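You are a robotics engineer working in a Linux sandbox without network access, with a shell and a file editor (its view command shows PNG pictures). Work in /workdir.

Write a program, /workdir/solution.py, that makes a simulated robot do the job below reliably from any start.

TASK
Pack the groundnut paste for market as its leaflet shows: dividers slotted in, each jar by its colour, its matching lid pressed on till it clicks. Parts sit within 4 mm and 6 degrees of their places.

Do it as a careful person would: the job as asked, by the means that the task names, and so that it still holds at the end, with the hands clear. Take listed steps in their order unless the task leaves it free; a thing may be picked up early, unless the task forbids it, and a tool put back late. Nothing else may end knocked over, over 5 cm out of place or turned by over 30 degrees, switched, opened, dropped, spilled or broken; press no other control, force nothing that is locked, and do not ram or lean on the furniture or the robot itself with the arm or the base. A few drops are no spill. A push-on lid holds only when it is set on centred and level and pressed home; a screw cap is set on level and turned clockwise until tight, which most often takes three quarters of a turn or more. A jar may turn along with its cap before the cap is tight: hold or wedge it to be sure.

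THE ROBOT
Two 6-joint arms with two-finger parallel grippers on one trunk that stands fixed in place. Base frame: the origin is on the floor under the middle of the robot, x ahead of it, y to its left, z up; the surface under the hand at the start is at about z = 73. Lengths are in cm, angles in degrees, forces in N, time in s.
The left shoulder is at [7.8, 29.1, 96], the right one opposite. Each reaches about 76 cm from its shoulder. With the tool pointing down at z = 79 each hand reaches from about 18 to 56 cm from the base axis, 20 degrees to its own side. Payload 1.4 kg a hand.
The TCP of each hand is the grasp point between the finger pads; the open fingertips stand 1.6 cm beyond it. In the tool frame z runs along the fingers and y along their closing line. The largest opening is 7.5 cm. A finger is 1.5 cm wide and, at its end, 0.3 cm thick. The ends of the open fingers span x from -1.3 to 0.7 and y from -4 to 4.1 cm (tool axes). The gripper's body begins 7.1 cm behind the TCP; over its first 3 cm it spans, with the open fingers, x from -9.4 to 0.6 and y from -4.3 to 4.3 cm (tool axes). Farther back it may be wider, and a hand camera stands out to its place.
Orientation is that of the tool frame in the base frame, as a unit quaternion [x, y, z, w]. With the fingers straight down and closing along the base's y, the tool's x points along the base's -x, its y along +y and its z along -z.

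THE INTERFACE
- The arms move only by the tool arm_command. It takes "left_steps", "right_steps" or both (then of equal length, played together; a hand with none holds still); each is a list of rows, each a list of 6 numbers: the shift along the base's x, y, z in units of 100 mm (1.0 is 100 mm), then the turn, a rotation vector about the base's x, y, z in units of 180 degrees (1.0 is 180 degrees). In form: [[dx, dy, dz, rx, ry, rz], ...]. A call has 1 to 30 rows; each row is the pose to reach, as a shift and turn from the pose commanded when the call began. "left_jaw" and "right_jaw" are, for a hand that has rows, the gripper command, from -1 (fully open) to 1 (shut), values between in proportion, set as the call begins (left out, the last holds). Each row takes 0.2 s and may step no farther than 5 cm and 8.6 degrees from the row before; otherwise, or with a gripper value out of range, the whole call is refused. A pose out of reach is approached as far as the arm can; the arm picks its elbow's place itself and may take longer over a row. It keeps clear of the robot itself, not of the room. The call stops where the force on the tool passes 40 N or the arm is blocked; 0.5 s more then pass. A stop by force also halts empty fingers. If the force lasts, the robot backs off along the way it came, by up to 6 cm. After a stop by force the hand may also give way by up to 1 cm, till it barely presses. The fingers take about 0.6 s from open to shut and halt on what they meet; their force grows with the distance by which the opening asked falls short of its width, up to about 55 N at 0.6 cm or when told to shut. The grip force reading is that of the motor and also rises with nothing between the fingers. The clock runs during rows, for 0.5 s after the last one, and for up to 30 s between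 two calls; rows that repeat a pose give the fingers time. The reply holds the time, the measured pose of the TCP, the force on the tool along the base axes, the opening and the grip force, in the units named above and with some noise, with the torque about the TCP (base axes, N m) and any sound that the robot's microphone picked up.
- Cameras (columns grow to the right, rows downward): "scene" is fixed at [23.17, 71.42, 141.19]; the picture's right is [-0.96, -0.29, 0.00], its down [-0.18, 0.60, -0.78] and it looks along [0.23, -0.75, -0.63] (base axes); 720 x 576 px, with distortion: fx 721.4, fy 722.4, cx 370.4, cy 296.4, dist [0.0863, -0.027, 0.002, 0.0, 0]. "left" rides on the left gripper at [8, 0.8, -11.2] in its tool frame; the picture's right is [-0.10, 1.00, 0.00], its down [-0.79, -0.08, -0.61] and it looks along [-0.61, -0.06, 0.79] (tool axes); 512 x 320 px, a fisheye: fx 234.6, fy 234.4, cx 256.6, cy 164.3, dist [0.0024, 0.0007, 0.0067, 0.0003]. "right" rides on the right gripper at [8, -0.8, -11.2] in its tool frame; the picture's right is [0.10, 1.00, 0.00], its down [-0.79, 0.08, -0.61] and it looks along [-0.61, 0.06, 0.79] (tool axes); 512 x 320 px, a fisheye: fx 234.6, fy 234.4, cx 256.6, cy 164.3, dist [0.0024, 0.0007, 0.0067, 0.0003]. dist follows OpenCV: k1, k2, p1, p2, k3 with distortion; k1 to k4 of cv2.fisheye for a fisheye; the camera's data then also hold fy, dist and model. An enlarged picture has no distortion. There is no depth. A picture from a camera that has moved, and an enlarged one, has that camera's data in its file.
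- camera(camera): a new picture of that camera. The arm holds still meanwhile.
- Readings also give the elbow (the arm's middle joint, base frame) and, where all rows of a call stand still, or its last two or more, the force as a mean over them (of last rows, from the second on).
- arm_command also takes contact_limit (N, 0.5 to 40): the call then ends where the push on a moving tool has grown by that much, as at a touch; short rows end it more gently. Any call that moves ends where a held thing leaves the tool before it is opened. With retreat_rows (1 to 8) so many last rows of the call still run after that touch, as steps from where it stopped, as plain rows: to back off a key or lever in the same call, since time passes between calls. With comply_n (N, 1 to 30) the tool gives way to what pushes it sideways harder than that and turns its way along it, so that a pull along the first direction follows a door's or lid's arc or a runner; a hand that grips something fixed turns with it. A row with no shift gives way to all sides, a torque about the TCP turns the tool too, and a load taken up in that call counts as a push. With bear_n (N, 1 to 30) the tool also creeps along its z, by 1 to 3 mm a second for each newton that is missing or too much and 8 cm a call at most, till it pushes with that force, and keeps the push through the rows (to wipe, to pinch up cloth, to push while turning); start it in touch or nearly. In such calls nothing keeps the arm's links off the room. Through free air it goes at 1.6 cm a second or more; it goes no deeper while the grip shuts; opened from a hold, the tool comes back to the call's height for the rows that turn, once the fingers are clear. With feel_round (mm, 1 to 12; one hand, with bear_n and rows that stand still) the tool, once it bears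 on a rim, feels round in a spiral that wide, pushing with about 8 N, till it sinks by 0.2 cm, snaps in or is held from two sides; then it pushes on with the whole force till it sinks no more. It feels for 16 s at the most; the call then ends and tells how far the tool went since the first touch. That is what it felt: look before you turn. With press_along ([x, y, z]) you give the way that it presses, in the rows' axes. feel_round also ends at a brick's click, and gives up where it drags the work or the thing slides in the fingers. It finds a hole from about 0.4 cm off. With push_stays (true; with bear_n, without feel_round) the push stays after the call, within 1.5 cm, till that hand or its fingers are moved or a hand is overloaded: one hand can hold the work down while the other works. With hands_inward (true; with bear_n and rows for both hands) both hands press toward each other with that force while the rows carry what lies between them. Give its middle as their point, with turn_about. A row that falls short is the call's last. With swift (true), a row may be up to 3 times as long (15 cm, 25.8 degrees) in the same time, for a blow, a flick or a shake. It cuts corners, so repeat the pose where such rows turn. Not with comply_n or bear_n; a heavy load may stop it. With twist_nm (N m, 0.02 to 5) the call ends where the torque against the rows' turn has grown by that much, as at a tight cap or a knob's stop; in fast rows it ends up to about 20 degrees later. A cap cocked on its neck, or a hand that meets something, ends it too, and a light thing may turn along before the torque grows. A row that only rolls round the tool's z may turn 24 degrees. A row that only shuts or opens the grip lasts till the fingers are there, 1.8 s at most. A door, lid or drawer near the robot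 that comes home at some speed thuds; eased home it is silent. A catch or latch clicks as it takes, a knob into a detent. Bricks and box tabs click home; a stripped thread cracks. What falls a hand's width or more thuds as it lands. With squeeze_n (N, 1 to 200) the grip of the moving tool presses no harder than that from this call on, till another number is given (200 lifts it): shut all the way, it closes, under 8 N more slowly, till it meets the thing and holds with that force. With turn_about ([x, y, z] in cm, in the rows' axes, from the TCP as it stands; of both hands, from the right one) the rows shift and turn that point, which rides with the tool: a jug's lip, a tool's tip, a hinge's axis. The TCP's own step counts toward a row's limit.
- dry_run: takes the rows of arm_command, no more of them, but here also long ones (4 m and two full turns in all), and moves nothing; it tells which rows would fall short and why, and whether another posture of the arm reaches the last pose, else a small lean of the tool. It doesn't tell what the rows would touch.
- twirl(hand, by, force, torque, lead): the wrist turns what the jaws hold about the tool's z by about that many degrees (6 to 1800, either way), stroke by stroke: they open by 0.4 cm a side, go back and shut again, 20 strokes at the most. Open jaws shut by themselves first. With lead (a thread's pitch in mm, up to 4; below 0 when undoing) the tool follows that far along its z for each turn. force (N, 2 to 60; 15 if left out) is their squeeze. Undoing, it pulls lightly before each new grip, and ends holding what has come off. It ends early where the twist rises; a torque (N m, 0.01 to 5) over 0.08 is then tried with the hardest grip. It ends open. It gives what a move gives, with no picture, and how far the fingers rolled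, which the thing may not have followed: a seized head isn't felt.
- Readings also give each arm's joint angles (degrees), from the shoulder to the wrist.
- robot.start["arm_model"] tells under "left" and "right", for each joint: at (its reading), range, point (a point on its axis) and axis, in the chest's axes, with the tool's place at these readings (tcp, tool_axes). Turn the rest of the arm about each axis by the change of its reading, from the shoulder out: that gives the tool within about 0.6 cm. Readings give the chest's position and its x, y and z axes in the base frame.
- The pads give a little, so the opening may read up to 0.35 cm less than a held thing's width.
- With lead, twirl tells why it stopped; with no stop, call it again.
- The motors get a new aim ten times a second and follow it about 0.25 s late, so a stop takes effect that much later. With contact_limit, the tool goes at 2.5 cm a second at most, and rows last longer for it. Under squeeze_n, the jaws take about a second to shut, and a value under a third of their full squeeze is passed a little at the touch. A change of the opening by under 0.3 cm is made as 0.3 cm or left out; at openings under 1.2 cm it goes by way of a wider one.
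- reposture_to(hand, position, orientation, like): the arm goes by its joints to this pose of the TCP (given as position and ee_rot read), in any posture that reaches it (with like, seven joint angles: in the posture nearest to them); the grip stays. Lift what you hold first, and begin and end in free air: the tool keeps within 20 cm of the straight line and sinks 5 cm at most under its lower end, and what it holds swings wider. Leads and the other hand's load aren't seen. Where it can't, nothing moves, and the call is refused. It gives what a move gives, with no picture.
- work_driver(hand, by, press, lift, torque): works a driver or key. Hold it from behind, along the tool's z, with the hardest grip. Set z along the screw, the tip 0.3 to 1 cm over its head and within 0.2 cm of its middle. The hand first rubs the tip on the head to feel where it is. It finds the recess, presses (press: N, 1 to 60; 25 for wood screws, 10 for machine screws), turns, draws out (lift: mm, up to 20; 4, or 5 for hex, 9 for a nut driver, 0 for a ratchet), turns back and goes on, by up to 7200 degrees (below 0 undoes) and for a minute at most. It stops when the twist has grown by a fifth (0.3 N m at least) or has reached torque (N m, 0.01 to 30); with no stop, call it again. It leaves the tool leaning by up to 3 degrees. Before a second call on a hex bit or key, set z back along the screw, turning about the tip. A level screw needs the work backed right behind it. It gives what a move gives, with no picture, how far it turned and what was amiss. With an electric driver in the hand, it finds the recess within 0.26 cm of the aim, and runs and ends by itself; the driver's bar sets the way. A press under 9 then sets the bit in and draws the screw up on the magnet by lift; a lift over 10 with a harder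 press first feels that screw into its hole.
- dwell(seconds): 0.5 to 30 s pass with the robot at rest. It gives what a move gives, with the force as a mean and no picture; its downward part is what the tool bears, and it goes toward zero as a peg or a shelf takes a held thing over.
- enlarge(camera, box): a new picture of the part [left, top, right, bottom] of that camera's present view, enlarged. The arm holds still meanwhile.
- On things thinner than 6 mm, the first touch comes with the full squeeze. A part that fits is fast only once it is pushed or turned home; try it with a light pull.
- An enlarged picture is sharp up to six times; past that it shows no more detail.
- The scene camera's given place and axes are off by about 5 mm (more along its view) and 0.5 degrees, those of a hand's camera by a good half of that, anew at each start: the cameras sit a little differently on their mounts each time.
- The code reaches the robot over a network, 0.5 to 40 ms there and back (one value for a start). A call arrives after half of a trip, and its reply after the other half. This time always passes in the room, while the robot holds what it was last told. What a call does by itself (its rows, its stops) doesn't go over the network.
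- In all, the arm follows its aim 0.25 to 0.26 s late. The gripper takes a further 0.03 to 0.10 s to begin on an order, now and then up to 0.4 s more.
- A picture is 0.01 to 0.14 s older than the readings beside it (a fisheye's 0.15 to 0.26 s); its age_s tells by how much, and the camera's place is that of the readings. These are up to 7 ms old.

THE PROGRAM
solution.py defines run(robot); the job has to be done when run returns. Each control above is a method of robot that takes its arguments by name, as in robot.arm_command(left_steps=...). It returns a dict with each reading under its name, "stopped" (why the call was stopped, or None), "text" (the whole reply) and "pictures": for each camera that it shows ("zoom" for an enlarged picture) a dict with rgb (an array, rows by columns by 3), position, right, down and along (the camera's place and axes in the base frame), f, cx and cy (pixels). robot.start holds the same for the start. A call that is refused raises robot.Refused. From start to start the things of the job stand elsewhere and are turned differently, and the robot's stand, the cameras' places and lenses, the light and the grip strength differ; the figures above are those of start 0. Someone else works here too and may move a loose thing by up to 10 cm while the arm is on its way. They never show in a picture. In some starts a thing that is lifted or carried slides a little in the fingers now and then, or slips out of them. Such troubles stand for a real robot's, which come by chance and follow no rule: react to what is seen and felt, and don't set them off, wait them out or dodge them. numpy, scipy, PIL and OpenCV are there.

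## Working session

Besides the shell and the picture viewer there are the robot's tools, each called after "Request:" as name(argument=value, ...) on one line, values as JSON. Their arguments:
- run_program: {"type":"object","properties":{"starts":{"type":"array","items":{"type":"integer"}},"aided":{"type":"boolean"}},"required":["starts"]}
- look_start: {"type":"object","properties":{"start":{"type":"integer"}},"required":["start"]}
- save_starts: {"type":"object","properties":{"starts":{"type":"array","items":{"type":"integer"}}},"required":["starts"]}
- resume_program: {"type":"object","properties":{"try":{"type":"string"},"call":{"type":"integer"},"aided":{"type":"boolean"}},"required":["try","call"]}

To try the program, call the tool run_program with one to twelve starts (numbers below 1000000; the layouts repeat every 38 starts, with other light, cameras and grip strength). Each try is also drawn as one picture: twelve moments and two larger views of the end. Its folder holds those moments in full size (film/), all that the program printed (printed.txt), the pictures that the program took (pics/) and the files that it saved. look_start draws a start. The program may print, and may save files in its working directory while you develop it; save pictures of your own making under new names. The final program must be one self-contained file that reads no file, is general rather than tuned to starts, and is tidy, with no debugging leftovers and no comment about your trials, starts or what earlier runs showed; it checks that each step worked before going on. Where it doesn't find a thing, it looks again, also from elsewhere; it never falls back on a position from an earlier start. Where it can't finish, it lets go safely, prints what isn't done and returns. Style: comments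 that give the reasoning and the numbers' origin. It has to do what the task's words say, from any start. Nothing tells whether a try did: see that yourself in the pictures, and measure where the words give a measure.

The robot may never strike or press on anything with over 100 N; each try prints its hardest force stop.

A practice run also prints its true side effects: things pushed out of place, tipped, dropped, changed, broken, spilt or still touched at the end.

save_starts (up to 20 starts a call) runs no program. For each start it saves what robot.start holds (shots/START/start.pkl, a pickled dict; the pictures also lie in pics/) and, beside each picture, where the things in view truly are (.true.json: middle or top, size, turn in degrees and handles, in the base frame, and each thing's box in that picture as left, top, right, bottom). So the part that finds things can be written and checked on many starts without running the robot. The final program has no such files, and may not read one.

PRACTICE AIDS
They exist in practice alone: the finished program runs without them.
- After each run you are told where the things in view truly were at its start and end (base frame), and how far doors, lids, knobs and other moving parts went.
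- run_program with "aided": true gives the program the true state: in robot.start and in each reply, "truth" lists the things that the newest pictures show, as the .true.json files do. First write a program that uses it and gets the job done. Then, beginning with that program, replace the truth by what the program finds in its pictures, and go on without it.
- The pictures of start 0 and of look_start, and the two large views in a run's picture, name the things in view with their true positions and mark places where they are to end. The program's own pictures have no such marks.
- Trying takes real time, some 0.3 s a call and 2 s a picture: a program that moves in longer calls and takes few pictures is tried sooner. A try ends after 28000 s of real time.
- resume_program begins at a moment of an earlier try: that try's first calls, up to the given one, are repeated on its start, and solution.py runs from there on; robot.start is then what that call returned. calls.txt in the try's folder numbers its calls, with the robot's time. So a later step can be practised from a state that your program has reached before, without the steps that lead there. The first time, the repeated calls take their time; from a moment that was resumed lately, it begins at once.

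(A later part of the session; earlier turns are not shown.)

```bash
cd /workdir/dev; cat src/40_arm.py src/50_world.py
```

```text
# ---------------------------------------------------------------------------
# An arm. Its joints are: swing, shoulder, elbow, wrist pitch, wrist side, roll.
# The lengths and ranges are those of robot.start["arm_model"].
# ---------------------------------------------------------------------------

UPPER_ARM, FOREARM, WRIST, STRAIGHT = 26.4, 25.22, 7.4, 13.76
TOOL_FROM_WRIST = np.array([4.4, 0.0, 16.63])
DOWN = np.diag([-1.0, 1.0, -1.0])
# The ranges less some room for the dither; the elbow stays well short of straight.
LOWEST = np.array([-120.0, -60.0, 26.0, -85.0, -80.0, -115.0])
HIGHEST = np.array([120.0, 110.0, 165.0, 85.0, 80.0, 115.0])
# Friction holds each joint until its command is about this far off. The signs
# make the joints' swings cancel at the tool, so that dithered rows stay short.
DEAD_BAND = np.array([0.55, 2.2, -1.6, -1.3, -1.1, 0.8])
# The joints are springs; these rates (N m per degree) make the read force match the one asked for.
STIFFNESS = np.radians([80.0, 80.0, 80.0, 10.0, 10.0, 10.0])
FULL_OPENING = 7.5
# The part of a hand's picture that shows the fingers, what they hold and what lies round it.
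AT_THE_FINGERS = [106, 0, 406, 260]


def shoulder(side):
    return np.array([6.0, 30.0 * side, 96.0])


def forward(side, q):
    a, b, c = np.cumsum(q[1:4])
    out = 2.0 + UPPER_ARM * sin(a) + FOREARM * sin(b - STRAIGHT) + WRIST * sin(c)
    up = UPPER_ARM * cos(a) + FOREARM * cos(b - STRAIGHT) + WRIST * cos(c)
    R = turn(2, q[0]) @ turn(1, c - 180) @ turn(0, q[4]) @ turn(2, q[5]) @ DOWN
    return pose(shoulder(side) + out * toward(q[0]) + up * UP + R @ TOOL_FROM_WRIST, R)


def inverse(side, T):
    """The joints for a tool pose; beyond its reach the arm comes out straight."""
    wrist = T[:3, 3] - T[:3, :3] @ TOOL_FROM_WRIST - shoulder(side)
    swing = bearing(wrist)
    M = turn(2, -swing) @ T[:3, :3] @ DOWN
    pitch = 180 + bearing((M[2, 2], M[0, 2]))
    out, up = norm(wrist[:2]) - 2.0 - WRIST * sin(pitch), wrist[2] - WRIST * cos(pitch)
    bend = np.degrees(np.arccos(np.clip(
        (out ** 2 + up ** 2 - UPPER_ARM ** 2 - FOREARM ** 2) / (2 * UPPER_ARM * FOREARM), -1, 1)))
    a = bearing((up, out)) - bearing((UPPER_ARM + FOREARM * cos(bend), FOREARM * sin(bend)))
    b = bend + STRAIGHT
    return np.array([swing, a, b, pitch - a - b, -np.degrees(np.arcsin(M[1, 2])), bearing((M[1, 1], M[1, 0]))])


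def attitude(heading, tilt):
    """Tool axes with a level closing line, the fingers leaning from straight down toward the heading."""
    return turn(2, heading) @ turn(1, -tilt) @ DOWN


class Trouble(Exception):
    """A step did not go as planned; the text says what was seen or felt."""


class Lost(Trouble):
    def __init__(self, thing):
        super().__init__(f"the {thing} is not where it was")
        self.thing = thing


class Arm:
    """Takes and gives true poses: `offsets` holds how far the joints lie from their readings."""

    def __init__(self, robot, name):
        self.robot, self.name, self.side = robot, name, 1 if name == "left" else -1
        self.offsets = np.zeros(6)
        self.snaps = 0
        self.take(robot.start)
        # Where the joints would come to rest without friction; all rows count from here.
        self.rest, self.unsure = self.joints, 20.0
        self.given_mount = self.mount = inv(self.tool) @ View(robot.start["pictures"][name]).T
        # What it holds, that thing's pose in the tool's frame, and the hold that was planned for it.
        self.held, self.grip, self.hold = None, None, None

    def take(self, reply):
        R = Rotation.from_quat(reply[self.name + "_ee_rot"]).as_matrix()
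        self.joints = inverse(self.side, pose(reply[self.name + "_position"], R))
        self.opening = reply[self.name + "_opening"]
        self.snaps += any("heard" in line and ("snap" in line or "click" in line) for line in reply["text"].splitlines())
        self.reply = reply

    @property
    def tool(self):
        return forward(self.side, self.joints + self.offsets)

    @property
    def aim(self):
        return forward(self.side, self.rest + self.offsets)

    def solve(self, T):
        return inverse(self.side, T) - self.offsets

    def slack(self, T):
        """Degrees left to the nearest joint limit; below zero out of reach."""
        q = self.solve(T)
        return min((q - LOWEST).min(), (HIGHEST - q).min())

    def look(self, wide=False):
        """A picture of the hand's camera, whole or enlarged, with the best known pose of that camera."""
        # The picture is older than its readings, so the elbow must have stopped ringing.
        for _ in range(4):
            before = self.tool
            self.play([self.rest])
            if gap(before, self.tool)[0] < 0.05:
                break
        if wide:
            view = View(self.robot.camera(camera=self.name)["pictures"][self.name])
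        else:
            view = View(self.robot.enlarge(camera=self.name, box=AT_THE_FINGERS)["pictures"]["zoom"])
        self.joints = view.joints = inverse(self.side, view.T @ inv(self.given_mount))
        self.place(view)
        return view

    def place(self, view):
        """Brings a view and the held thing in line with what is now known of the arm's errors."""
        tool = forward(self.side, view.joints + self.offsets)
        view.T, view.hand = tool @ self.mount, hand_mask(tool, self.opening)
        if self.held:
            self.held.T = self.tool @ self.grip

    def find_mount(self, views):
        """The camera sits up to 1 cm off its given mount; its pictures of the open fingers tell how."""
        for view in views:
            view.T, view.hand = self.given_mount, [(np.eye(4), PALM_MASK)]
        fingers = [(pose((0, s * self.opening / 2, 0)), FINGERS[s]) for s in (-1, 1)]
        columns = np.kron(np.eye(2), self.given_mount[:3, :3]) @ spread(0.3, [0.3, 0.3, 0.5])
        fit, _ = best_fit(views, fingers, [], self.given_mount[:3, 3], [columns, 1.5 * columns, 2 * columns], 0.52)
        note("fingers", fit)
        if fit.score < 0.35:
            raise Trouble(f"the {self.name} camera does not show its fingers")
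        self.mount = inv(fit.motion) @ self.given_mount

    def play(self, path, opening=None, **options):
        """Runs rows through these joint readings, in as many calls as it takes."""
        if opening is not None:
            options[self.name + "_jaw"] = float(1 - 2 * opening / FULL_OPENING)
        # A row may step 5 cm and 8.6 degrees at most; longer steps are split.
        chain, path = [self.rest] + list(path), []
        for a, b in zip(chain, chain[1:]):
            shift, angle = gap(forward(self.side, a), forward(self.side, b))
            path += list(np.linspace(a, b, int(max(shift / 4.5, angle / 7.8)) + 2)[1:])
        for first in range(0, len(path), 30):
            part, base = path[first:first + 30], forward(self.side, self.rest)
            options[self.name + "_steps"] = [
                [*((T[:3, 3] - base[:3, 3]) / 10).tolist(), *(rotvec(T[:3, :3] @ base[:3, :3].T) / 180).tolist()]
                for T in (forward(self.side, q) for q in part)]
            self.take(self.robot.arm_command(**options))
            if self.reply["stopped"]:
                self.rest, self.unsure = self.joints, 20.0
                raise Trouble(f"the {self.name} arm was stopped: {self.reply['stopped']}")
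            self.rest = part[-1]

    def rows(self, poses, pace):
        """Joint readings along a chain of poses, `pace` cm or 2.5 times as many degrees apart."""
        chain = [self.aim] + list(poses)
        spans = [max(d, a / 2.5) for d, a in map(gap, chain, chain[1:])]
        marks = np.r_[0, np.cumsum(spans) + 1e-6 * np.arange(1, len(chain))]
        path = []
        for mark in np.linspace(0, marks[-1], int(np.ceil(marks[-1] / pace)) + 1)[1:]:
            i = min(np.searchsorted(marks, mark), len(spans))
            T = between(chain[i - 1], chain[i], (mark - marks[i - 1]) / (marks[i] - marks[i - 1]))
            path.append(np.clip(self.solve(T), LOWEST, HIGHEST))
        return path

    def glide(self, poses, pace=2.5, **options):
        """A plain move, which friction leaves up to 1 cm off."""
        path = self.rows(poses, pace)
        self.play(path + path[-1:], **options)
        self.unsure += 0.7

    def ease(self, goal, pace=0.4, fade=18, free=True, **options):
        """A move that ends within about 1.5 mm sideways and 3 mm in height.

        The commands swing across each joint's dead band, which cancels the friction
        while the joints themselves swing far less, and the swing fades out at the end.
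        In free air the arm's resting place then also shows how much it sags.
        """
        shift, angle = gap(self.aim, goal)
        path = self.rows([goal], max(pace, shift / 26, angle / 65))
        moving, fading = [(q, 1.0) for q in path], [(path[-1], size) for size in np.linspace(1.0, 0.3, fade)]
        for part in [moving + fading] if len(path) + fade < 30 else [moving, fading]:
            self.play([q + DEAD_BAND * size * (-1) ** (i // 2) for i, (q, size) in enumerate(part)] + path[-1:], **options)
        if free:
            # A running mean, as the scatter of one move is as large as the sag.
            gain = self.unsure / (self.unsure + 1)
            self.rest, self.unsure = self.rest + gain * (self.joints - self.rest), gain + 0.05

    def bear(self, steps, point, swing=1.0):
        """Dithered rows through (tool pose, downward force in N) at a point of the tool's frame.

        Merely aiming lower would make the soft arm slide outward on what it meets.
        Here each joint's spring is wound by just its share of a vertical force.
        """
        path = []
        for T, force in steps:
            q = self.solve(T)
            drops = [apply(T, point)[2] - apply(forward(self.side, q + self.offsets + 0.01 * e), point)[2] for e in np.eye(6)]
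            path.append(q + np.array(drops) / 100 / np.radians(0.01) * force / STIFFNESS)
        self.play([q + DEAD_BAND * swing * (-1) ** (i // 2) for i, q in enumerate(path)] + path[-1:])

    def jaws(self, opening, rows=3, **options):
        self.play([self.rest] * rows, opening, **options)


# ---------------------------------------------------------------------------
# The map of the bench, and the arms' errors
# ---------------------------------------------------------------------------

class Thing:
    def __init__(self, kind, T, colour=None, carrier=None):
        self.kind, self.colour, self.T = kind, colour, T
        self.solids, self.hull = SHAPES[kind](colour), HULLS[kind]
        self.carrier = carrier      # the rack or the crate that it stands in
        self.seat = None            # the place in the crate's frame that it has been packed into

    def __str__(self):
        return {"long": "long divider", "short": "short divider"}.get(self.kind, f"{self.colour or ''} {self.kind}".strip())


def upright(T):
    """The nearest pose that stands on the table."""
    return flat(*T[:2, 3], TABLE, yaw_of(T))


class Bench:
    """Knows where things are, and learns the arms' errors from every sight of the crate.

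    A Kalman filter holds the joint offsets of both arms and the crate's x, y and yaw.
    """

    def __init__(self, robot):
        self.robot = robot
        self.arms = [Arm(robot, "left"), Arm(robot, "right")]
        self.state = np.zeros(15)
        self.cov = np.diag(np.square([1.0, 1.5, 1.5, 3.0, 2.0, 3.5] * 2 + [0.0] * 3))
        for i, arm in enumerate(self.arms):
            arm.offsets = self.state[6 * i:6 * i + 6]
        self.crate, self.things = None, []
        self.zone = np.zeros((0, 2))    # where the job's things stood at first

    def all(self, kind, colour=None):
        return [thing for thing in self.things if thing.kind == kind and colour in (None, thing.colour)]

    def loose(self, kind, colour=None):
        return [thing for thing in self.all(kind, colour) if thing.seat is None]

    def family(self, thing):
        """A thing and all that stands in it."""
        return [thing] + [other for other in self.things if other.carrier is thing]

    def bodies(self, *but):
        return [(thing.T, thing.solids) for thing in self.things if thing not in but]

    def move(self, thing, T):
        motion = T @ inv(thing.T)
        for member in self.family(thing):
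            member.T = motion @ member.T

    def put_crate(self, T):
        self.move(self.crate, T)
        self.state[12:] = T[0, 3], T[1, 3], yaw_of(T)

    def loosen_crate(self, shift, angle):
        """The crate may have moved by so much."""
        self.cov[12:, 12:] += np.diag(np.square([shift, shift, angle]))

    def sight_crate(self, view, arm):
        """Fits the crate, updates the filter and the view, and leaves the crate as this view shows it."""
        arm.place(view)
        self.move(self.crate, flat(*self.state[12:14], TABLE, self.state[14]))
        pivot, first, q = self.crate.T[:3, 3] + RIM * UP, 6 * self.arms.index(arm), view.joints + arm.offsets
        # The twist by which each number of the state would move the crate in the view.
        H = np.zeros((6, 15))
        H[[3, 4, 2], [12, 13, 14]] = 1
        for j, e in enumerate(np.eye(6)):
            M = forward(arm.side, q + 0.01 * e) @ inv(forward(arm.side, q))
            H[:, first + j] = -np.r_[rotvec(M[:3, :3]), apply(M, pivot) - pivot] / 0.01
        # Three cases: the joints' usual play, which no offset explains; more play; a crate that has moved.
        covs, roots = [], []
        for play, shift, angle in ((0.15, 0.05, 0.1), (0.45, 0.2, 0.5), (0.2, 2.0, 6.0)):
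            covs.append(self.cov + np.diag(np.square([0.0] * 12 + [shift, shift, angle])))
            roots.append(np.linalg.cholesky(H @ covs[-1] @ H.T + np.diag(np.square([2.5 * play] * 3 + [play] * 3))))
        fit, case = best_fit([view], [(self.crate.T, CRATE)], self.bodies(self.crate), pivot, roots, 0.64)
        note(f"crate{case}", fit)
        if fit.score < 0.45 or fit.count < 40:
            raise Lost(self.crate)
        seen = inv(view.T) @ fit.motion @ self.crate.T
        gain = covs[case] @ H.T @ inv(roots[case]).T
        self.state += gain @ fit.z
        self.cov = covs[case] - gain @ (np.eye(6) - fit.cov) @ gain.T
        # The offsets change a little with posture and load.
        self.cov[first:first + 6, first:first + 6] += np.eye(6) * 0.05 ** 2
        arm.place(view)
        self.move(self.crate, view.T @ seen)

    def sight(self, view, thing, shift, lean=0.4, lift=0.15):
        """Finds a standing thing again that is known to within about `shift`."""
        family, yaw = self.family(thing), 0 if thing.kind in ROUND else 3
        spreads = [spread([lean, lean, yaw * size], [size, size, lift + size / 5]) for size in (shift, 2 * shift + 0.2)]
        fit, _ = best_fit([view], [(member.T, member.solids) for member in family], self.bodies(*family),
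                          thing.T[:3, 3] + UP, spreads, 0.62)
        note(str(thing), fit)
        if fit.score < 0.45 or fit.count < 12:
            raise Lost(thing)
        self.move(thing, fit.motion @ thing.T)

    def sight_held(self, view, arm, pushed=False):
        """Finds how the held thing sits in the fingers.

        It can slide along the pads, and a push turns it about the pinch; the pads
        keep it from leaning toward either of them.
        """
        thing, across = arm.held, arm.tool[:3, 1]
        axes = np.kron(np.eye(2), np.c_[np.cross(across, thing.T[:3, 2]), across, thing.T[:3, 2]])
        spreads = [axes @ spread([0, angle, 0 if thing.kind in ROUND else 0.2], [slide, 0.06, slide])
                   for slide, angle in ((0.05, 5.0) if pushed else (0.2, 0.5), (0.7, 8.0))]
        fit, _ = best_fit([view], [(thing.T, thing.solids)], self.bodies(thing), apply(arm.tool, PINCH), spreads, 0.5)
        note("held " + str(thing), fit)
        if fit.score < 0.25 or fit.count < 8:
            raise Trouble(f"the {thing} is not seen in the fingers")
        thing.T = fit.motion @ thing.T
        arm.grip = inv(arm.tool) @ thing.T
```

```bash
cd /workdir/dev; cat src/60_plan.py src/70_survey.py
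```

```text
# ---------------------------------------------------------------------------
# Choosing grasps
# ---------------------------------------------------------------------------

# Per kind: the height of the fingertips over its foot, its width there, and the
# openings to take it and to let it go in the crate.
TIP = {"long": 1.6, "short": 1.6, "jar": 3.9, "lid": 0.35}
WIDTH = {"long": BOARD, "short": BOARD, "jar": 2 * JAR_R, "lid": 2 * LID_R}
TAKE = {"long": 3.6, "short": 3.6, "jar": FULL_OPENING, "lid": FULL_OPENING}
LEAVE = {"long": 1.8, "short": 1.8, "jar": 6.1, "lid": 6.2}
# Where along a divider it may be taken; a short one has the long one under its middle.
ALONG = {"long": (0.0, -5.0, -7.0), "short": (-2.6,), "jar": (0.0,), "lid": (0.0,)}
# A lean adds reach, but lowers the camera behind the fingers toward the table.
TILTS = (5, 12, 19, 26, 32, 37, 41, 45, 49, 53, 57, 61, 65)
RELAY_COST = 3.0


def hand_points(opening):
    """Balls that cover a hand, in tool axes: centres and radii. The first 72 are the fingers."""
    levels = np.array([(1.55, -0.4, 0.25), (0.6, -1.3, 0.45), (-0.35, -2.2, 0.6), (-1.3, -3.1, 0.8),
                       (-3.3, -5.6, 1.6), (-5.3, -8.0, 2.4)])
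    balls = [(x, s * (opening / 2 + y), z, 0.1 if z > -2 else 0.4) for s in (-1, 1) for z, back, thick in levels
             for x in (0.65, (0.65 + back) / 2, back) for y in (0, thick)]
    balls += [(x, y, z, 0.6) for x in (0.9, -4.2, -9.4) for y in (-6.4, -3.2, 0, 3.2, 6.4) for z in (-6.4, -10)]
    balls += [(4, 0, -11.5, 1.2), (8.2, -0.8, -11.5, 2.0), (8.2, 0.8, -11.5, 2.0), (-4.4, 0, -15, 4.0)]
    return np.array(balls)[:, :3], np.array(balls)[:, 3]


def distance(points, things):
    """How far each point lies from the nearest of the things."""
    gaps = np.full(len(points), np.inf)
    for thing in things:
        local = apply(inv(thing.T), points)
        for solid in thing.hull:
            gaps = np.minimum(gaps, solid.distance(local))
    return gaps


def room(points, radii, things):
    """The least gap between these balls and the things or the table."""
    return (np.minimum(distance(points, things), points[:, 2] - TABLE) - radii).min()


class Hold:
    """How a hand has a thing at one place. A carry keeps the arm, the lean and the place along a divider."""

    def __init__(self, kind, key, heading):
        self.kind, self.key, self.heading, self.cost = kind, key, heading, np.inf
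        self.arm, self.tilt, self.along = key

    def tool(self, T):
        """The tool's pose for the thing standing at T."""
        heading = self.heading
        if self.kind not in ROUND:
            heading += (yaw_of(T) - heading + 90) % 180 - 90
        # The pinch lies 0.8 cm beyond the TCP, and the fingertips' corner is their lowest point.
        spot = apply(T, UP * TIP[self.kind]) + UP * (1.55 * cos(self.tilt) + 0.65 * sin(self.tilt))
        return pose(spot + toward(heading) * (self.along - 0.8 * sin(self.tilt)), attitude(heading, self.tilt))


def best_holds(bench, thing, T, opening, keys=None):
    """For each arm, lean and place along the thing, the cheapest hold of it at T."""
    points, radii = hand_points(opening)
    others = [other for other in bench.things if other is not thing and norm(other.T[:2, 3] - T[:2, 3]) < 45]
    itself, best = Thing(thing.kind, T, thing.colour), {}
    sides = np.r_[bench.zone[:, 1], T[1, 3]]
    for key in keys or itertools.product(bench.arms, TILTS, ALONG[thing.kind]):
        arm, tilt, along = key
        outward = bearing(T[:3, 3] - shoulder(arm.side))
        headings = outward + np.arange(-90, 91, 10) if thing.kind in ROUND else yaw_of(T) + np.array([0, 180])
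        ranked = []
        for heading in headings:
            hold = Hold(thing.kind, key, heading)
            tool = hold.tool(T)
            slack = min(arm.slack(tool), arm.slack(raised(tool, 7)))
            if slack > 0:
                strain = abs(tilt - 15) / 25 + abs(wrap(heading - outward)) / 120 + max(0, 15 - slack) / 6
                ranked.append((strain + abs(along) / 15, hold, tool))
        for strain, hold, tool in sorted(ranked, key=lambda entry: entry[0]):
            if key in best and strain >= best[key].cost:
                break
            placed = apply(tool, points)
            free = min(room(placed[:72], radii[:72], others) + 0.3, room(placed[72:], radii[72:], others + [itself]))
            # The neighbours' things, which the map lacks, stand as little as 4.5 cm beyond the job's outermost.
            trespass = max((placed[:, 1] + radii).max() - sides.max(), sides.min() - (placed[:, 1] - radii).min())
            hold.cost = strain + 3 * max(0, 0.6 - free) + 0.6 * max(0, trespass - 4)
            if free > 0.1 and (key not in best or hold.cost < best[key].cost):
                best[key] = hold
    return best


def cheapest(takes, leaves):
    """The best carry between two places, as (cost, hold to take, hold to leave)."""
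    pairs = [(takes[key].cost + leaves[key].cost, takes[key], leaves[key]) for key in takes if key in leaves]
    return min(pairs, key=lambda pair: pair[0], default=(np.inf, None, None))


def free_spots(bench, thing):
    """Places among the job's things with room to set a jar or lid down, the handiest for both arms first."""
    points, fence = GROUND[::4, ::4].reshape(-1, 3), ConvexHull(bench.zone).equations
    points = points[((points[:, :2] @ fence[:, :2].T + fence[:, 2]).max(1) < 0)
                    & (distance(points + UP, [other for other in bench.things if other is not thing]) > JAR_R + 2.2)]
    while len(points):
        spot = points[norm(points[:, :2] - (42, 0), axis=1).argmin()]
        points = points[norm(points - spot, axis=1) > 5]
        yield flat(*spot)


def relay(bench, thing, takes, leaves):
    """The best spot on the table at which to change the hold: (cost, hold to take, hold to leave, spot)."""
    ways = [(np.inf, None, None, None)]
    for spot in itertools.islice(free_spots(bench, thing), 12):
        halfway = best_holds(bench, thing, spot, FULL_OPENING)
        cost, first, second = cheapest(takes, halfway)
        ways.append((cost + (cheapest(halfway, leaves)[0] if leaves else 0), first, second, spot))
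        if sum(way[0] < np.inf for way in ways) == 4:
            break
    return min(ways, key=lambda way: way[0])


# ---------------------------------------------------------------------------
# Getting about, and surveying the bench
# ---------------------------------------------------------------------------

# A lidded jar in the crate stands 7.5 cm high, and a plain move may sag by 1 cm.
CRUISE = TABLE + 9.2
# Things of the neighbouring benches stand up to 21 cm high.
ALOFT = TABLE + 28
# High places to look from, each for either arm: how far before the crate, how far
# from it toward the arm's own side, and the lean.
LOOKOUTS = ((24, 12, -8), (4, 16, 8), (13, 3, 0))
MORE_LOOKOUTS = ((14, 24, 0), (24, 0, -15), (0, 5, 15))
COLOURS = ("red", "yellow")


def lowest(arm, tool):
    """The height of the lowest point of a hand and its load."""
    points, radii = hand_points(arm.opening)
    low = (apply(tool, points)[:, 2] - radii).min()
    if arm.held:
        low = min(low, apply(tool @ arm.grip, arm.held.hull[0].corners)[:, 2].min())
    return low


def travel(arm, goal, **options):
    """Up, over everything in a straight line, and down to the goal."""
    start, poses = arm.aim, []
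    joints = inverse(arm.side, start), inverse(arm.side, goal)
    for t in np.linspace(0, 1, 13):
        # The wrist turns as its joints would, so it never passes their limits.
        R = forward(arm.side, joints[0] + t * (joints[1] - joints[0]))[:3, :3]
        T = pose(between(start, goal, t)[:3, 3], R)
        # Between a high and a low place, most of the way is gone high.
        T[2, 3] = min(start[2, 3] + 4 * t * max(0, goal[2, 3] - start[2, 3]),
                      max(start[2, 3], goal[2, 3]), goal[2, 3] + 4 * (1 - t) * max(0, start[2, 3] - goal[2, 3]))
        poses.append(raised(T, max(0, CRUISE - lowest(arm, T))))
    arm.glide(poses + [goal], **options)


def within_reach(arm, goal):
    """A pose to look from, drawn back toward the shoulder as far as the arm needs."""
    while arm.slack(goal) < 6 and norm((goal[:3, 3] - shoulder(arm.side))[:2]) > 35:
        goal = shifted(goal, unit((shoulder(arm.side) - goal[:3, 3]) * [1, 1, 0]))
    return goal


def park(arm):
    """To the side and high, out of the other arm's way and mostly out of the scene camera's."""
    goal = pose((26, 38 * arm.side, ALOFT), DOWN)
    if gap(arm.aim, goal)[0] > 3:
        travel(arm, goal)


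def call_up(bench, arm):
    """Only one arm works at a time."""
    for other in bench.arms:
        if other is not arm:
            park(other)


def lookouts(bench, arms, spots):
    """Views of the bench from one high place after another."""
    for arm, (x, y, tilt) in itertools.product(arms, spots):
        call_up(bench, arm)
        middle = bench.crate.T[:3, 3] if bench.crate else (50, 0)
        travel(arm, within_reach(arm, pose((max(21, middle[0] - x), middle[1] + y * arm.side, ALOFT), attitude(0, tilt))))
        yield Overview(arm.look(wide=True))


def search_views(bench, first):
    """Ever more views for a search: from this arm, the other, further places, and the scene camera."""
    arms = sorted(bench.arms, key=lambda arm: arm is not first)
    yield from lookouts(bench, arms, LOOKOUTS)
    yield from lookouts(bench, arms, MORE_LOOKOUTS)
    park(arms[1])
    yield Overview(View(bench.robot.camera(camera="scene")["pictures"]["scene"]))


def spot_crate(bench, overviews):
    """Finds the crate by pictures whose camera may yet be some degrees off."""
    crate, best = bench.crate or Thing("crate", flat(0, 0, TABLE)), (0.55, None)
    packed = bench.family(crate)[1:]
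    for overview in overviews:
        for _, T in overview.propose([crate])[:2]:
            inside = [(T @ inv(crate.T) @ thing.T, thing.solids) for thing in packed]
            fit = Fit([overview.view], [(T, CRATE)] + inside, [], T[:3, 3] + RIM * UP, spread([2.0, 2.0, 3.0], 1.5))
            note("spot crate", fit)
            if fit.count > 100 and fit.score > best[0]:
                best = fit.score, fit.motion @ T
        if best[0] > 0.66:
            break
    if best[1] is None:
        raise Trouble("the crate is not to be seen")
    if not bench.crate:
        bench.crate = crate
        bench.things.append(crate)
    bench.put_crate(upright(best[1]))
    bench.loosen_crate(2.5, 4.0)


def over_crate(bench, arm, swing=0, tilt=10):
    """A picture that shows the whole crate from close by."""
    call_up(bench, arm)
    middle = bench.crate.T[:3, 3]
    heading = bearing(middle - shoulder(arm.side)) + swing
    goal = within_reach(arm, pose(middle + 15 * UP - (4 + tilt / 3) * toward(heading), attitude(heading, tilt)))
    travel(arm, goal)
    arm.ease(goal, fade=10)
    return arm.look()


def calibrate(bench, arm):
    """Looks at the crate from three sides, which tells the arm's joint offsets and its camera's mount."""
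    for _ in range(3):
        views = [over_crate(bench, arm, swing, tilt) for swing, tilt in ((0, 10), (-50, 25), (50, 5))]
        arm.find_mount(views)
        try:
            for view in views:
                bench.sight_crate(view, arm)
            note("calibrated", arm, bench)
            return
        except Lost:
            spot_crate(bench, search_views(bench, arm))
    raise Lost(bench.crate)


def rack_load(rack):
    """The three dividers as they stand in a full rack."""
    return [Thing(kind, rack.T @ flat(0, y, RACK_FLOOR), carrier=rack)
            for kind, y in (("long", RACK_PITCH), ("short", 0), ("short", -RACK_PITCH))]


def sightings(bench, overview, family):
    """Where a view shows the first of these things, with the others in it: (evidence, pose)."""
    thing, found = family[0], []
    for likeness, T in overview.propose(family):
        foot = T[:3, 3] + 1.5 * UP
        sight_line = foot + np.outer(np.arange(12), unit(overview.view.T[:3, 3] - foot))
        if thing.kind == "leaflet":
            return [(likeness, T)]
        # What seems to stand in or behind another thing is its label, or a drawing on the leaflet.
        if distance(sight_line, bench.things).min() > 0.5:
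            fit = Fit([overview.view], [(T @ inv(thing.T) @ member.T, member.solids) for member in family],
                      bench.bodies(), foot, spread([1, 1, 0 if thing.kind in ROUND else 3], 0.6))
            note("find " + str(thing), fit)
            T = upright(fit.motion @ T)
            # Chance likenesses score up to about 0.45, and true ones about 0.7.
            if fit.score > 0.42 and fit.count > 15 and all(gap(T, other)[0] > 4 for _, other in found):
                found.append((likeness * min(1, (fit.score - 0.4) / 0.25), T))
    return found


def locate(bench, family, count, known, more):
    """The `count` best attested places of such things, by all known views and as many more as it takes."""
    def weight(place):
        return sum(evidence ** 2 for evidence, _ in place)

    places, apart = [], 4.5 if family[0].kind in ROUND else 10
    for number, overview in enumerate(itertools.chain(known, more), 1):
        for evidence, T in sightings(bench, overview, family):
            near = [place for place in places if gap(place[0][1], T)[0] < apart]
            if not near:
                places.append([])
            (near or places[-1:])[0].append((evidence, T))
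        for place in places:
            place.sort(key=lambda sighting: -sighting[0])
        places.sort(key=weight, reverse=True)
        note("places", family[0], [(round(weight(p), 2), len(p), p[0][1][:2, 3]) for p in places])
        if number >= len(known) and len(places) >= count and weight(places[count - 1]) > 0.5:
            break
    if len(places) < count:
        raise Trouble(f"a {family[0]} is not to be seen")
    return [place[0][1] for place in places[:count]]


def survey(bench):
    """Makes the map: first the crate, by which the arms are calibrated, then all the rest."""
    right = bench.arms[1]
    at_start = [Overview(View(bench.robot.start["pictures"][name])) for name in ("left", "right", "scene")]
    spot_crate(bench, itertools.chain(at_start, search_views(bench, right)))
    known = []
    for arm in bench.arms[::-1]:
        calibrate(bench, arm)
        known += lookouts(bench, [arm], LOOKOUTS)

    def more(views=lookouts(bench, bench.arms, MORE_LOOKOUTS)):
        for overview in views:
            known.append(overview)
            yield overview

    for kind, colour in [("leaflet", None), ("rack", None)] + list(itertools.product(ROUND, COLOURS)):
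        model = Thing(kind, flat(0, 0, TABLE), colour)
        family = [model] + (rack_load(model) if kind == "rack" else [])
        for T in locate(bench, family, 3 if kind in ROUND else 1, list(known), more()):
            thing = Thing(kind, T, colour)
            bench.things += [thing] + (rack_load(thing) if kind == "rack" else [])
    bench.zone = np.array([thing.T[:2, 3] for thing in bench.things if thing.kind != "leaflet"])
    note("map", bench)


def find_again(bench, thing, arm):
    """A thing has been moved or dropped. Those like it can't be told from it, so all are sought."""
    if thing is bench.crate:
        spot_crate(bench, search_views(bench, arm))
        bench.sight_crate(over_crate(bench, arm), arm)
        return
    thing = thing.carrier or thing
    sought, everything = bench.loose(thing.kind, thing.colour), bench.things
    families = [bench.family(other) for other in sought]
    bench.things = [other for other in everything if not any(other in family for family in families)]
    try:
        views = search_views(bench, arm)
        places = locate(bench, families[0], len(sought), list(itertools.islice(views, len(LOOKOUTS))), views)
    finally:
        bench.things = everything
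    for other, T in zip(sought, places):
        bench.move(other, T)
```

```bash
cd /workdir/dev; cat src/80_skills.py src/90_job.py dbg.py; cat mk.sh sm.py fs.py
```

```text
# ---------------------------------------------------------------------------
# Taking and setting down
# ---------------------------------------------------------------------------

# Boards get the full squeeze in any case; 35 N holds a jar and does not dent a lid.
SQUEEZE = {"long": 200, "short": 200, "jar": 35, "lid": 35}
TOP = RIM - FLOOR       # the crate's rim over its floor


def height_of(thing):
    return thing.hull[0].corners[:, 2].max()


def holds(arm, kind):
    """Whether the fingers are shut on such a thing; the pads give by up to 0.35 cm."""
    return abs(arm.opening - WIDTH[kind] + 0.1) < 0.35


def take(bench, thing, hold):
    arm = hold.arm
    over = height_of(thing) - TIP[thing.kind]
    call_up(bench, arm)
    travel(arm, raised(hold.tool(thing.T), over + 4), opening=TAKE[thing.kind])
    view = arm.look()
    bench.sight(view, thing.carrier or thing, 1.0)
    # The map is a centimetre or two off, too much to thread the fingers between things.
    for other in bench.things:
        if other is not thing and other.kind in ROUND and other.seat is None and gap(other.T, thing.T)[0] < 14:
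            with contextlib.suppress(Lost):
                bench.sight(view, other, 0.8)
    hold = best_holds(bench, thing, thing.T, TAKE[thing.kind], [hold.key]).get(hold.key)
    if not hold:
        raise Trouble(f"the {thing} needs another hold")
    if gap(arm.aim, raised(hold.tool(thing.T), over + 4))[1] > 15:
        travel(arm, raised(hold.tool(thing.T), over + 4))
    arm.ease(raised(hold.tool(thing.T), over + 0.9), pace=0.8, fade=12)
    bench.sight(arm.look(), thing, 0.3)
    for _ in range(3):
        arm.ease(hold.tool(thing.T))
        bench.sight(arm.look(), thing, 0.2)
        miss = hold.tool(thing.T)[:3, 3] - arm.tool[:3, 3]
        note("take miss", miss)
        if norm(miss[:2]) < 0.35 and abs(miss[2]) < 0.3:
            break
        arm.unsure += 1
    arm.jaws(0, rows=7, squeeze_n=SQUEEZE[thing.kind])
    note("grip", arm.opening)
    if not holds(arm, thing.kind):
        raise Trouble(f"the fingers closed to {arm.opening} cm on the {thing}")
    # The pads centre the thing between them and set it square to themselves.
    grip = inv(arm.tool) @ thing.T
    up = unit(grip[:3, 2] * [1, 0, 1])
    across = np.array([0.0, 1.0 if grip[1, 1] > 0 else -1.0, 0.0])
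    arm.held, arm.grip, arm.hold = thing, pose(grip[:3, 3] * [1, 0, 1], np.c_[np.cross(across, up), across, up]), hold
    thing.carrier = thing.seat = None
    arm.unsure += 1
    arm.ease(raised(arm.tool, 2.2), fade=8)
    bench.sight_held(arm.look(), arm)


def let_go(arm, opening):
    """Opens the fingers and draws them up clear of the thing."""
    thing = arm.held
    arm.jaws(opening)
    arm.held = None
    arm.ease(raised(arm.tool, height_of(thing) - TIP[thing.kind] + 1.2), pace=0.6, fade=4, free=False)


def tool_for(hold, T):
    """The tool's pose that puts the held thing at T, however it has come to sit in the fingers."""
    grip = hold.arm.grip
    turned = T[:3, :3].T @ hold.tool(T)[:3, :3] @ grip[:3, :3]
    if hold.kind in ROUND:
        return T @ pose(R=righting(turned[:, 2]) @ turned) @ inv(grip)
    return T @ flat(0, 0, 0, 0 if turned[0, 0] > 0 else 180) @ inv(grip)


def misfit(thing, T):
    """Where the two ends of a thing's foot lie from their places, in the frame of its place T."""
    ends = np.outer([-0.5, 0.5], [LENGTH.get(thing.kind, 0), 0, 0])
    found = apply(inv(T) @ thing.T, ends)
    return found[np.argsort(found[:, 0])] - ends


def set_down(bench, hold, spot):
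    """Stands the held thing on the table."""
    arm, thing = hold.arm, hold.arm.held
    travel(arm, tool_for(hold, raised(spot, 2.5)))
    bench.sight_held(arm.look(), arm)
    arm.ease(tool_for(hold, raised(spot, 1.0)), fade=12)
    # The table's height is known to about 4 mm, and the soft arm only leans on it.
    arm.ease(tool_for(hold, raised(spot, -0.5)), pace=0.15, fade=6, free=False)
    thing.T = upright(arm.tool @ arm.grip)
    let_go(arm, TAKE[thing.kind])


class Setting:
    """Steers the held thing to its seat in the crate, or onto the jar under that seat."""

    def __init__(self, bench, hold, seat, jar=None):
        self.bench, self.hold, self.seat, self.jar = bench, hold, seat, jar
        self.arm, self.thing = hold.arm, hold.arm.held

    @property
    def place(self):
        if self.jar:
            return pose(apply(self.jar.T, LID_SEAT * UP), self.bench.crate.T[:3, :3])
        return self.bench.crate.T @ self.seat

    @property
    def misfit(self):
        return misfit(self.thing, self.place)

    @property
    def height(self):
        return self.misfit[:, 2].max()

    def tool(self, height, aside=(0, 0)):
        return tool_for(self.hold, self.place @ pose((*aside, height)))

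    def look(self, pushed=False):
        if pushed:
            self.bench.loosen_crate(0.15, 0.5)
        view = self.arm.look()
        self.bench.sight_crate(view, self.arm)
        self.bench.sight_held(view, self.arm, pushed)
        if self.jar and not pushed:
            self.bench.sight(view, self.jar, 0.15, lean=0, lift=0)
        note("   misfit", self.misfit.ravel(), round(tilt_of(inv(self.place) @ self.thing.T), 1))

    def arrive(self, height):
        travel(self.arm, self.tool(max(height, CRUISE - self.place[2, 3])))
        self.look()
        self.lower(height, pace=0.8)

    def lower(self, height, aside=(0, 0), free=True, **options):
        self.arm.ease(self.tool(height, aside), free=free, **options)
        self.look(pushed=not free)

    def bear(self, steps, swing=1.0):
        """Rows through (height, sideways shift, downward force)."""
        self.arm.bear([(self.tool(height, aside), force) for height, aside, force in steps], self.arm.grip[:3, 3], swing)

    def finish(self):
        """Lets go, and looks how the thing has come to stand."""
        self.thing.carrier, self.thing.seat = self.bench.crate, self.seat
        let_go(self.arm, LEAVE[self.thing.kind])
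        view = self.arm.look()
        self.bench.sight_crate(view, self.arm)
        self.bench.sight(view, self.thing, 0.2, lean=0.5)
        note("DONE", self.thing, misfit(self.thing, self.bench.crate.T @ self.seat).ravel(), self.arm.reply["clock"])


def slot_in(setting):
    """A divider has 1 mm of play, about as much as the arm's scatter, so it may take some tries.

    Sliding it about on the rim would only drag the light crate along: after a
    miss it is lifted, and aimed a little away from the end that stood on the rim.
    """
    setting.arrive(TOP + 1.0)
    aside = np.zeros(2)
    for _ in range(14):
        forces = np.r_[[-1.5] * 4, np.linspace(-1.5, 2.8, 14), [2.8] * 4]
        setting.bear([(TOP, aside, force) for force in forces])
        setting.look(pushed=True)
        heights = setting.misfit[:, 2]
        if heights.max() < TOP - 0.35:
            break
        if abs(heights[1] - heights[0]) > 0.3:
            aside[0] = 0.6 * aside[0] - 0.08 * np.sign(heights[1] - heights[0])
        setting.arm.ease(setting.tool(TOP + 0.9), pace=0.5, fade=4, free=False)
        setting.lower(TOP + 0.9, fade=14)
    else:
        raise Trouble(f"the {setting.thing} does not enter its slots")
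    # Halfway down the notches have to meet; leaning on one side of the slots or another lets them.
    for aside in ((0, 0), (0.2, 0.2), (-0.2, -0.2), (0.2, -0.2), (-0.2, 0.2), (0, 0)):
        heights = np.r_[np.linspace(setting.height + 0.4 * any(aside), 0, 14), [0] * 8]
        setting.bear([(height, aside, force) for height, force in zip(heights, np.linspace(0, 4, 22))])
        setting.look(pushed=True)
        if setting.height < 0.22:
            break
    else:
        raise Trouble(f"the {setting.thing} sticks {setting.height:.1f} cm over the floor")
    setting.bear([(0, (0, 0), force) for force in np.linspace(4, 0.5, 6)])
    setting.finish()


def stand_in(setting):
    """A jar has 3 mm of play each way in its cell."""
    setting.arrive(7.0)
    for _ in range(5):
        setting.lower(TOP + 0.7)
        setting.lower(TOP - 1.2, pace=0.15, fade=6, free=False)
        if setting.height < TOP - 0.6:
            break
    else:
        raise Trouble(f"the {setting.thing} does not enter its cell")
    setting.lower(-0.1, fade=12, free=False)
    if setting.height > 0.5:
        raise Trouble(f"the {setting.thing} sticks {setting.height:.1f} cm over the floor")
    setting.finish()


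def cap(setting):
    """Sets the lid on, presses ever harder until it snaps, and slides the jar back to the middle of its cell."""
    arm, neck = setting.arm, JAR_H - LID_SEAT
    setting.arrive(neck + 1.5)
    for _ in range(5):
        setting.lower(neck + 0.7)
        setting.lower(0.15, pace=0.1, fade=6, free=False)
        if setting.height < 0.6 and tilt_of(setting.thing.T) < 5:
            break
    else:
        raise Trouble(f"the {setting.thing} does not go on its jar")
    snaps, force = arm.snaps, 0
    while arm.snaps == snaps and force < 30:
        setting.bear([(0.1, (0, 0), force + min(5, step)) for step in range(1, 11)], swing=0.6)
        force += 5
        note("press", force, arm.reply[arm.name + "_wrist_force"])
    setting.bear([(0, (0, 0), step) for step in np.linspace(force, 0, 14)], swing=0.6)
    if arm.snaps == snaps:
        raise Trouble(f"the {setting.thing} does not snap under {force} N")
    jar, setting.jar = setting.jar, None
    aside = np.zeros(2)
    for _ in range(4):
        setting.lower(0, aside, free=False, fade=12)
        if norm(setting.misfit[0, :2]) < 0.2:
            break
        aside -= 0.7 * setting.misfit[0, :2]
    setting.finish()
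    jar.T = setting.thing.T @ pose(-LID_SEAT * UP)


# ---------------------------------------------------------------------------
# The job
# ---------------------------------------------------------------------------

# The leaflet's steps: what goes in, and its seats in the crate's frame.
STEPS = [("long", None, [flat(0, 0, FLOOR)]), ("short", None, [flat(x, 0, FLOOR, 90) for x in (-CROSS_X, CROSS_X)])] + [
    (kind, colour, [flat(x, y, z) for x in (-CELL_X, 0, CELL_X)])
    for kind, z in (("jar", FLOOR), ("lid", FLOOR + LID_SEAT)) for colour, y in (("red", CELL_Y), ("yellow", -CELL_Y))]


def choose(bench, things, seats):
    """Pairs things with seats so that all carries are easy, and gives the one to begin with: (thing, hold, seat)."""
    kind = things[0].kind
    takes = [best_holds(bench, thing, thing.T, TAKE[kind]) for thing in things]
    leaves = [best_holds(bench, things[0], bench.crate.T @ seat, LEAVE[kind]) for seat in seats]
    if not all(takes):
        raise Trouble(f"a {things[0]} is out of reach")
    if not all(leaves):
        raise Trouble(f"the place of a {things[0]} is out of reach")
    costs = np.array([[cheapest(one, other)[0] for other in leaves] for one in takes])
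    easiest = [[min(hold.cost for hold in holds.values()) for holds in group] for group in (takes, leaves)]
    detours = np.add.outer(*easiest) + RELAY_COST if kind in ROUND else np.full_like(costs, 100)
    pairs = zip(*linear_sum_assignment(np.minimum(costs, detours)))
    # The far seats come first, as the hand would otherwise have to reach over full ones.
    i, j = max(pairs, key=lambda pair: (bench.crate.T @ seats[pair[1]])[0, 3] + easiest[1][pair[1]])
    hold = cheapest(takes[i], leaves[j])[1]
    if kind in ROUND and costs[i, j] > detours[i, j]:
        hold = relay(bench, things[i], takes[i], leaves[j])[1] or hold
    if not hold:
        raise Trouble(f"no hold of the {things[i]} reaches its place")
    note("PLAN", things[i], things[i].T[:2, 3], seats[j][:2, 3], hold.arm.name, hold.tilt, hold.along, round(hold.heading), costs[i, j].round(1))
    return things[i], hold, seats[j]


def advance(bench, kind, colour, seats):
    """One carry: to a seat, or to the table if the hold has to change on the way."""
    arm = next((arm for arm in bench.arms if arm.held), None)
    if not arm:
        thing, hold, seat = choose(bench, bench.loose(kind, colour), seats)
        take(bench, thing, hold)
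        arm, seats = hold.arm, [seat]
    thing, key = arm.held, arm.hold.key
    for seat in seats:
        hold = best_holds(bench, thing, bench.crate.T @ seat, LEAVE[kind], [key]).get(key)
        if hold and kind == "lid":
            return cap(Setting(bench, hold, seat, min(bench.all("jar"), key=lambda jar: gap(jar.seat, seat)[0])))
        if hold:
            return (stand_in if kind == "jar" else slot_in)(Setting(bench, hold, seat))
    leaves = best_holds(bench, thing, bench.crate.T @ seats[0], LEAVE[kind])
    _, _, hold, spot = relay(bench, thing, {key: arm.hold}, leaves)
    if not hold:
        raise Trouble(f"there is no room to set the {thing} down")
    note("RELAY", spot[:2, 3])
    set_down(bench, hold, spot)


def recover(bench, trouble):
    """Gets the hands clear again, and brings the map up to date."""
    lost = getattr(trouble, "thing", None)
    for arm in bench.arms:
        if lowest(arm, arm.tool) < CRUISE:
            if arm.held and not holds(arm, arm.held.kind):
                lost, arm.held = arm.held, None
            if not arm.held:
                arm.jaws(min(FULL_OPENING, arm.opening + 1.2))
            arm.ease(raised(arm.tool, CRUISE - lowest(arm, arm.tool)), pace=0.6, fade=4, free=False)
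    bench.loosen_crate(0.5, 2.0)
    if lost and lost.seat is None:
        find_again(bench, lost, min(bench.arms, key=lambda arm: (not arm.held, norm(lost.T[:3, 3] - shoulder(arm.side)))))


def pack(bench, kind, colour, seats):
    """One step of the leaflet. Each trouble is reported, and the step goes on from what is then seen."""
    troubles = 0
    for _ in range(8 * len(seats) + 4):
        taken = [thing.seat for thing in bench.all(kind, colour)]
        left = [seat for seat in seats if not any(seat is other for other in taken)]
        if not left:
            return
        try:
            advance(bench, kind, colour, left)
        except Trouble as trouble:
            print(f"Trouble: {trouble}.")
            note("trouble", trouble)
            troubles += 1
            if troubles > 5:
                break
            recover(bench, trouble)
    raise Trouble(f"a {bench.all(kind, colour)[0]} could not be packed")


def run(robot):
    bench = Bench(robot)
    try:
        survey(bench)
        for step in STEPS:
            pack(bench, *step)
        print("The crate is packed.")
    except (Trouble, robot.Refused) as trouble:
        print(f"Not finished: {trouble}.")
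    for arm in bench.arms:
        park(arm)

# ---- development only
np.set_printoptions(precision=2,suppress=True,linewidth=200)
import pickle,sys,time,traceback
_N=[0];_LOG=[];_B=[];_OUT=open('log.txt','w');_T0=time.time()
def _overlay(view,bodies,others):
    im=np.clip(view.rgb[:,:,::-1],0,255).astype('uint8').copy()
    o=Outline(view,bodies,others)
    if len(o.points):
        px,n,l,_=o.linearise(np.eye(4),np.zeros(3))
        for p,nn,ll,c in zip(px,n,l,o.coloured):
            t=np.array([-nn[1],nn[0]])*min(ll*.15,2)
            cv2.line(im,tuple(((p-t)*16).astype(int)),tuple(((p+t)*16).astype(int)),(0,255,0) if c else (255,255,0),1,16,4)
    return im
def log(*a): print(*a,file=_OUT,flush=True)
_print=print
def print(*a,**k):
    _print(*a,**k)
    if 'file' not in k: _print('PRINT',*a,file=_OUT,flush=True)
def note(*a):
    if len(a)>1 and isinstance(a[1],Fit):
        f=a[1]
        if a[0].startswith('find'): return
        _N[0]+=1
        log(f'    [{_N[0]}] {a[0]} score {f.score:.2f} n {f.count} z {norm(f.z):.1f}',f.spread@f.z)
        im=_overlay(f.views[0],[(f.motion@T,s) for T,s in f.bodies],f.others)
        cv2.putText(im,f'{_N[0]} {a[0]} {f.score:.2f}',(3,14),0,.5,(0,255,0),1)
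        cv2.imwrite(f'f{_N[0]:04d}.jpg',im,[1,80])
    elif a[0]=='calibrated': log('calibrated',a[1].name,a[1].offsets,a[2].state[12:],'mount',(inv(a[1].given_mount)@a[1].mount)[:3,3])
    elif a[0]=='map':
        log('map',' '.join(f'{t}({t.T[0,3]:.0f},{t.T[1,3]:.0f})' for t in a[1].things));snap(a[1])
    elif a[0]=='places': _B[1:]=[a]
    elif a[0]=='trouble':
        tb=traceback.extract_tb(a[1].__traceback__);log('TROUBLE',a[1],[(x.name,x.lineno) for x in tb][-4:],'call',_B[0].robot.n)
    elif a[0]=='PLAN': log(*a,'call',_B[0].robot.n);snap(_B[0])
    else: log(' ',*a)
_locate=locate
def locate(*a):
    try: return _locate(*a)
    finally: log('  places',_B[-1][1],' '.join(f'{w:.1f}x{n}({p[0]:.0f},{p[1]:.0f})' for w,n,p in _B[-1][2][:5]))
_play=Arm.play
def _p(self,path,opening=None,**o):
    try:_play(self,path,opening,**o)
    finally:
        r=self.reply;t=r['text']
        _LOG.append((self.side,self.rest.copy(),self.joints.copy(),r[self.name+'_wrist_force'],r[self.name+'_ft_torque'],r['clock'],len(path),bool(self.held)))
        snd=[l for l in t.split('\n') if 'heard' in l.lower()]
        if snd or r['stopped']: log('  SOUND/STOP',snd,r['stopped'],r['clock'],'call',self.robot.n)
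Arm.play=_p
class Proxy:
    def __init__(s,r): s.r=r;s.n=0;s.start=r.start;s.Refused=r.Refused;s.truth=None
    def __getattr__(s,k):
        f=getattr(s.r,k)
        def g(**a):
            s.n+=1;r=f(**a);s.truth=r.get('truth') or s.truth;return r
        return g
_init=Bench.__init__
def _i(self,robot): _init(self,robot);_B[:1]=[self]
Bench.__init__=_i
def snap(b):
    T=b.things;ix=lambda t:None if t is None else T.index(t)
    seats=[s for st in STEPS for s in st[2]]
    d=dict(n=b.robot.n,state=b.state,cov=b.cov,zone=b.zone,things=[(t.kind,t.T,t.colour,ix(t.carrier),next((i for i,s in enumerate(seats) if s is t.seat),None)) for t in T],
      arms=[(a.rest,a.unsure,a.mount,a.given_mount,ix(a.held),a.grip,a.hold and (a.hold.kind,a.hold.tilt,a.hold.along,a.hold.heading)) for a in b.arms])
    pickle.dump(d,open(f's{b.robot.n}.pkl','wb'))
def unsnap(robot,path):
    d=pickle.load(open(path,'rb'));st=robot.start;seats=[s for x in STEPS for s in x[2]]
    pic=dict(position=(0,0,0),right=(1,0,0),down=(0,1,0),along=(0,0,1),f=1,cx=0,cy=0,rgb=np.zeros((4,4,3)))
    robot.start=dict(st,pictures=dict(left=pic,right=pic));b=Bench(robot);b.state[:]=d['state'];b.cov=d['cov'];b.zone=d['zone'];robot.n=d['n']
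    b.things=[Thing(k,T,c) for k,T,c,_,_ in d['things']];b.crate=b.all('crate')[0]
    for t,(_,_,_,c,s) in zip(b.things,d['things']): t.carrier=None if c is None else b.things[c];t.seat=None if s is None else seats[s]
    for a,(a.rest,a.unsure,a.mount,a.given_mount,h,a.grip,ho) in zip(b.arms,d['arms']):
        a.held=None if h is None else b.things[h];a.hold=ho and Hold(ho[0],(a,ho[1],ho[2]),ho[3])
    return b
def judge(robot):
    if not robot.truth: return
    b=_B[0];a=b.arms[1]
    try: list(lookouts(b,[a],[(10,0,0)]))
    except Exception as e: log('judge',e)
    L=robot.truth;L=L['things'] if isinstance(L,dict) else L
    C=[flat(*t['centre'][:2],TABLE,t['yaw']) for t in L if 'crate' in t['name']]
    if not C: return log('JUDGE no crate')
    o='';n=0
    for t in L:
        k=[k for k in('long','short','lid','jar') if k in t['name']]
        if not k or 'rack' in t['name']: continue
        k=k[0];p=apply(inv(C[0]),t['centre'])-UP*{'jar':JAR_H,'lid':LID_H}.get(k,BOARD_H)/2
        e=min((p-s[:3,3] for st in STEPS if st[0]==k for s in st[2]),key=norm)
        if norm(e)<3: n+=1;o+=f' {k[0]}{norm(e[:2])*10:.0f}/{e[2]*10:.0f}'+('!' if norm(e)>.37 else '')
    log('JUDGE',n,o);park(a)
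def guarded(f):
    def run(robot):
        robot=Proxy(robot)
        try: f(robot)
        except Exception as e:
            tb=traceback.extract_tb(e.__traceback__);print('FAILED',repr(e),[(x.name,x.lineno) for x in tb][-5:])
        judge(robot)
        pickle.dump(_LOG,open('log.pkl','wb'));log('END calls',robot.n,'clock',_LOG[-1][5] if _LOG else 0,'real',round(time.time()-_T0),'cpu',round(time.process_time()))
    return run
run=guarded(run)
#!/bin/bash
cd /workdir/dev; cat src/*.py "$@" > ../solution.py; python3 -m py_compile ../solution.py
import sys,glob,re
# compact summary of a batch
for d in sorted(glob.glob(f'/workdir/runs/{sys.argv[1]}_*'),key=lambda d:int(d.split('start')[1])):
    L=open(d+'/log.txt').read().split('\n');o=[];n=0;F=''
    for l in L:
        if l.startswith('PLAN'):
            m=re.match(r'PLAN (.*?) \[.*\] \[.*\] (\w+) (\d+)',l);o.append(' '+''.join(w[0] for w in m[1].split())+':'+m[2][0].upper()+m[3]);n=0;F=''
        elif 'misfit' in l: n+=1
        elif l.startswith('  press'): F=l.split()[1]
        elif 'DONE' in l: o.append(f'/{n}'+(f'F{F}' if F else ''))
        elif 'RELAY' in l: o.append('>relay')
        elif l.startswith(('TROUBLE','JUDGE','END')) or 'Not fin' in l or 'FAILED' in l or ('STOP' in l and 'snap' not in l): o.append('\n    '+l.strip()[:230]+'\n   ')
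    print(d.split('/')[-1],re.sub(r'\n\s*\n','\n',''.join(o)).rstrip())
import sys,glob
from util import *
# fs.py run n1 n2 ... (a-b ranges)  -> v/a.png
d=sorted(glob.glob(f'/workdir/runs/{sys.argv[1]}*'))[-1]
ns=[]
for a in sys.argv[2:]:
    ns+=list(range(int(a.split('-')[0]),int(a.split('-')[-1])+1))
ims=[cv2.imread(f'{d}/f{n:04d}.jpg') for n in ns];ims=[i for i in ims if i is not None]
sheet(ims,min(len(ims),3 if len(ims)<7 else 4),'/workdir/dev/v/a.png',1 if len(ims)<7 else .8)
```

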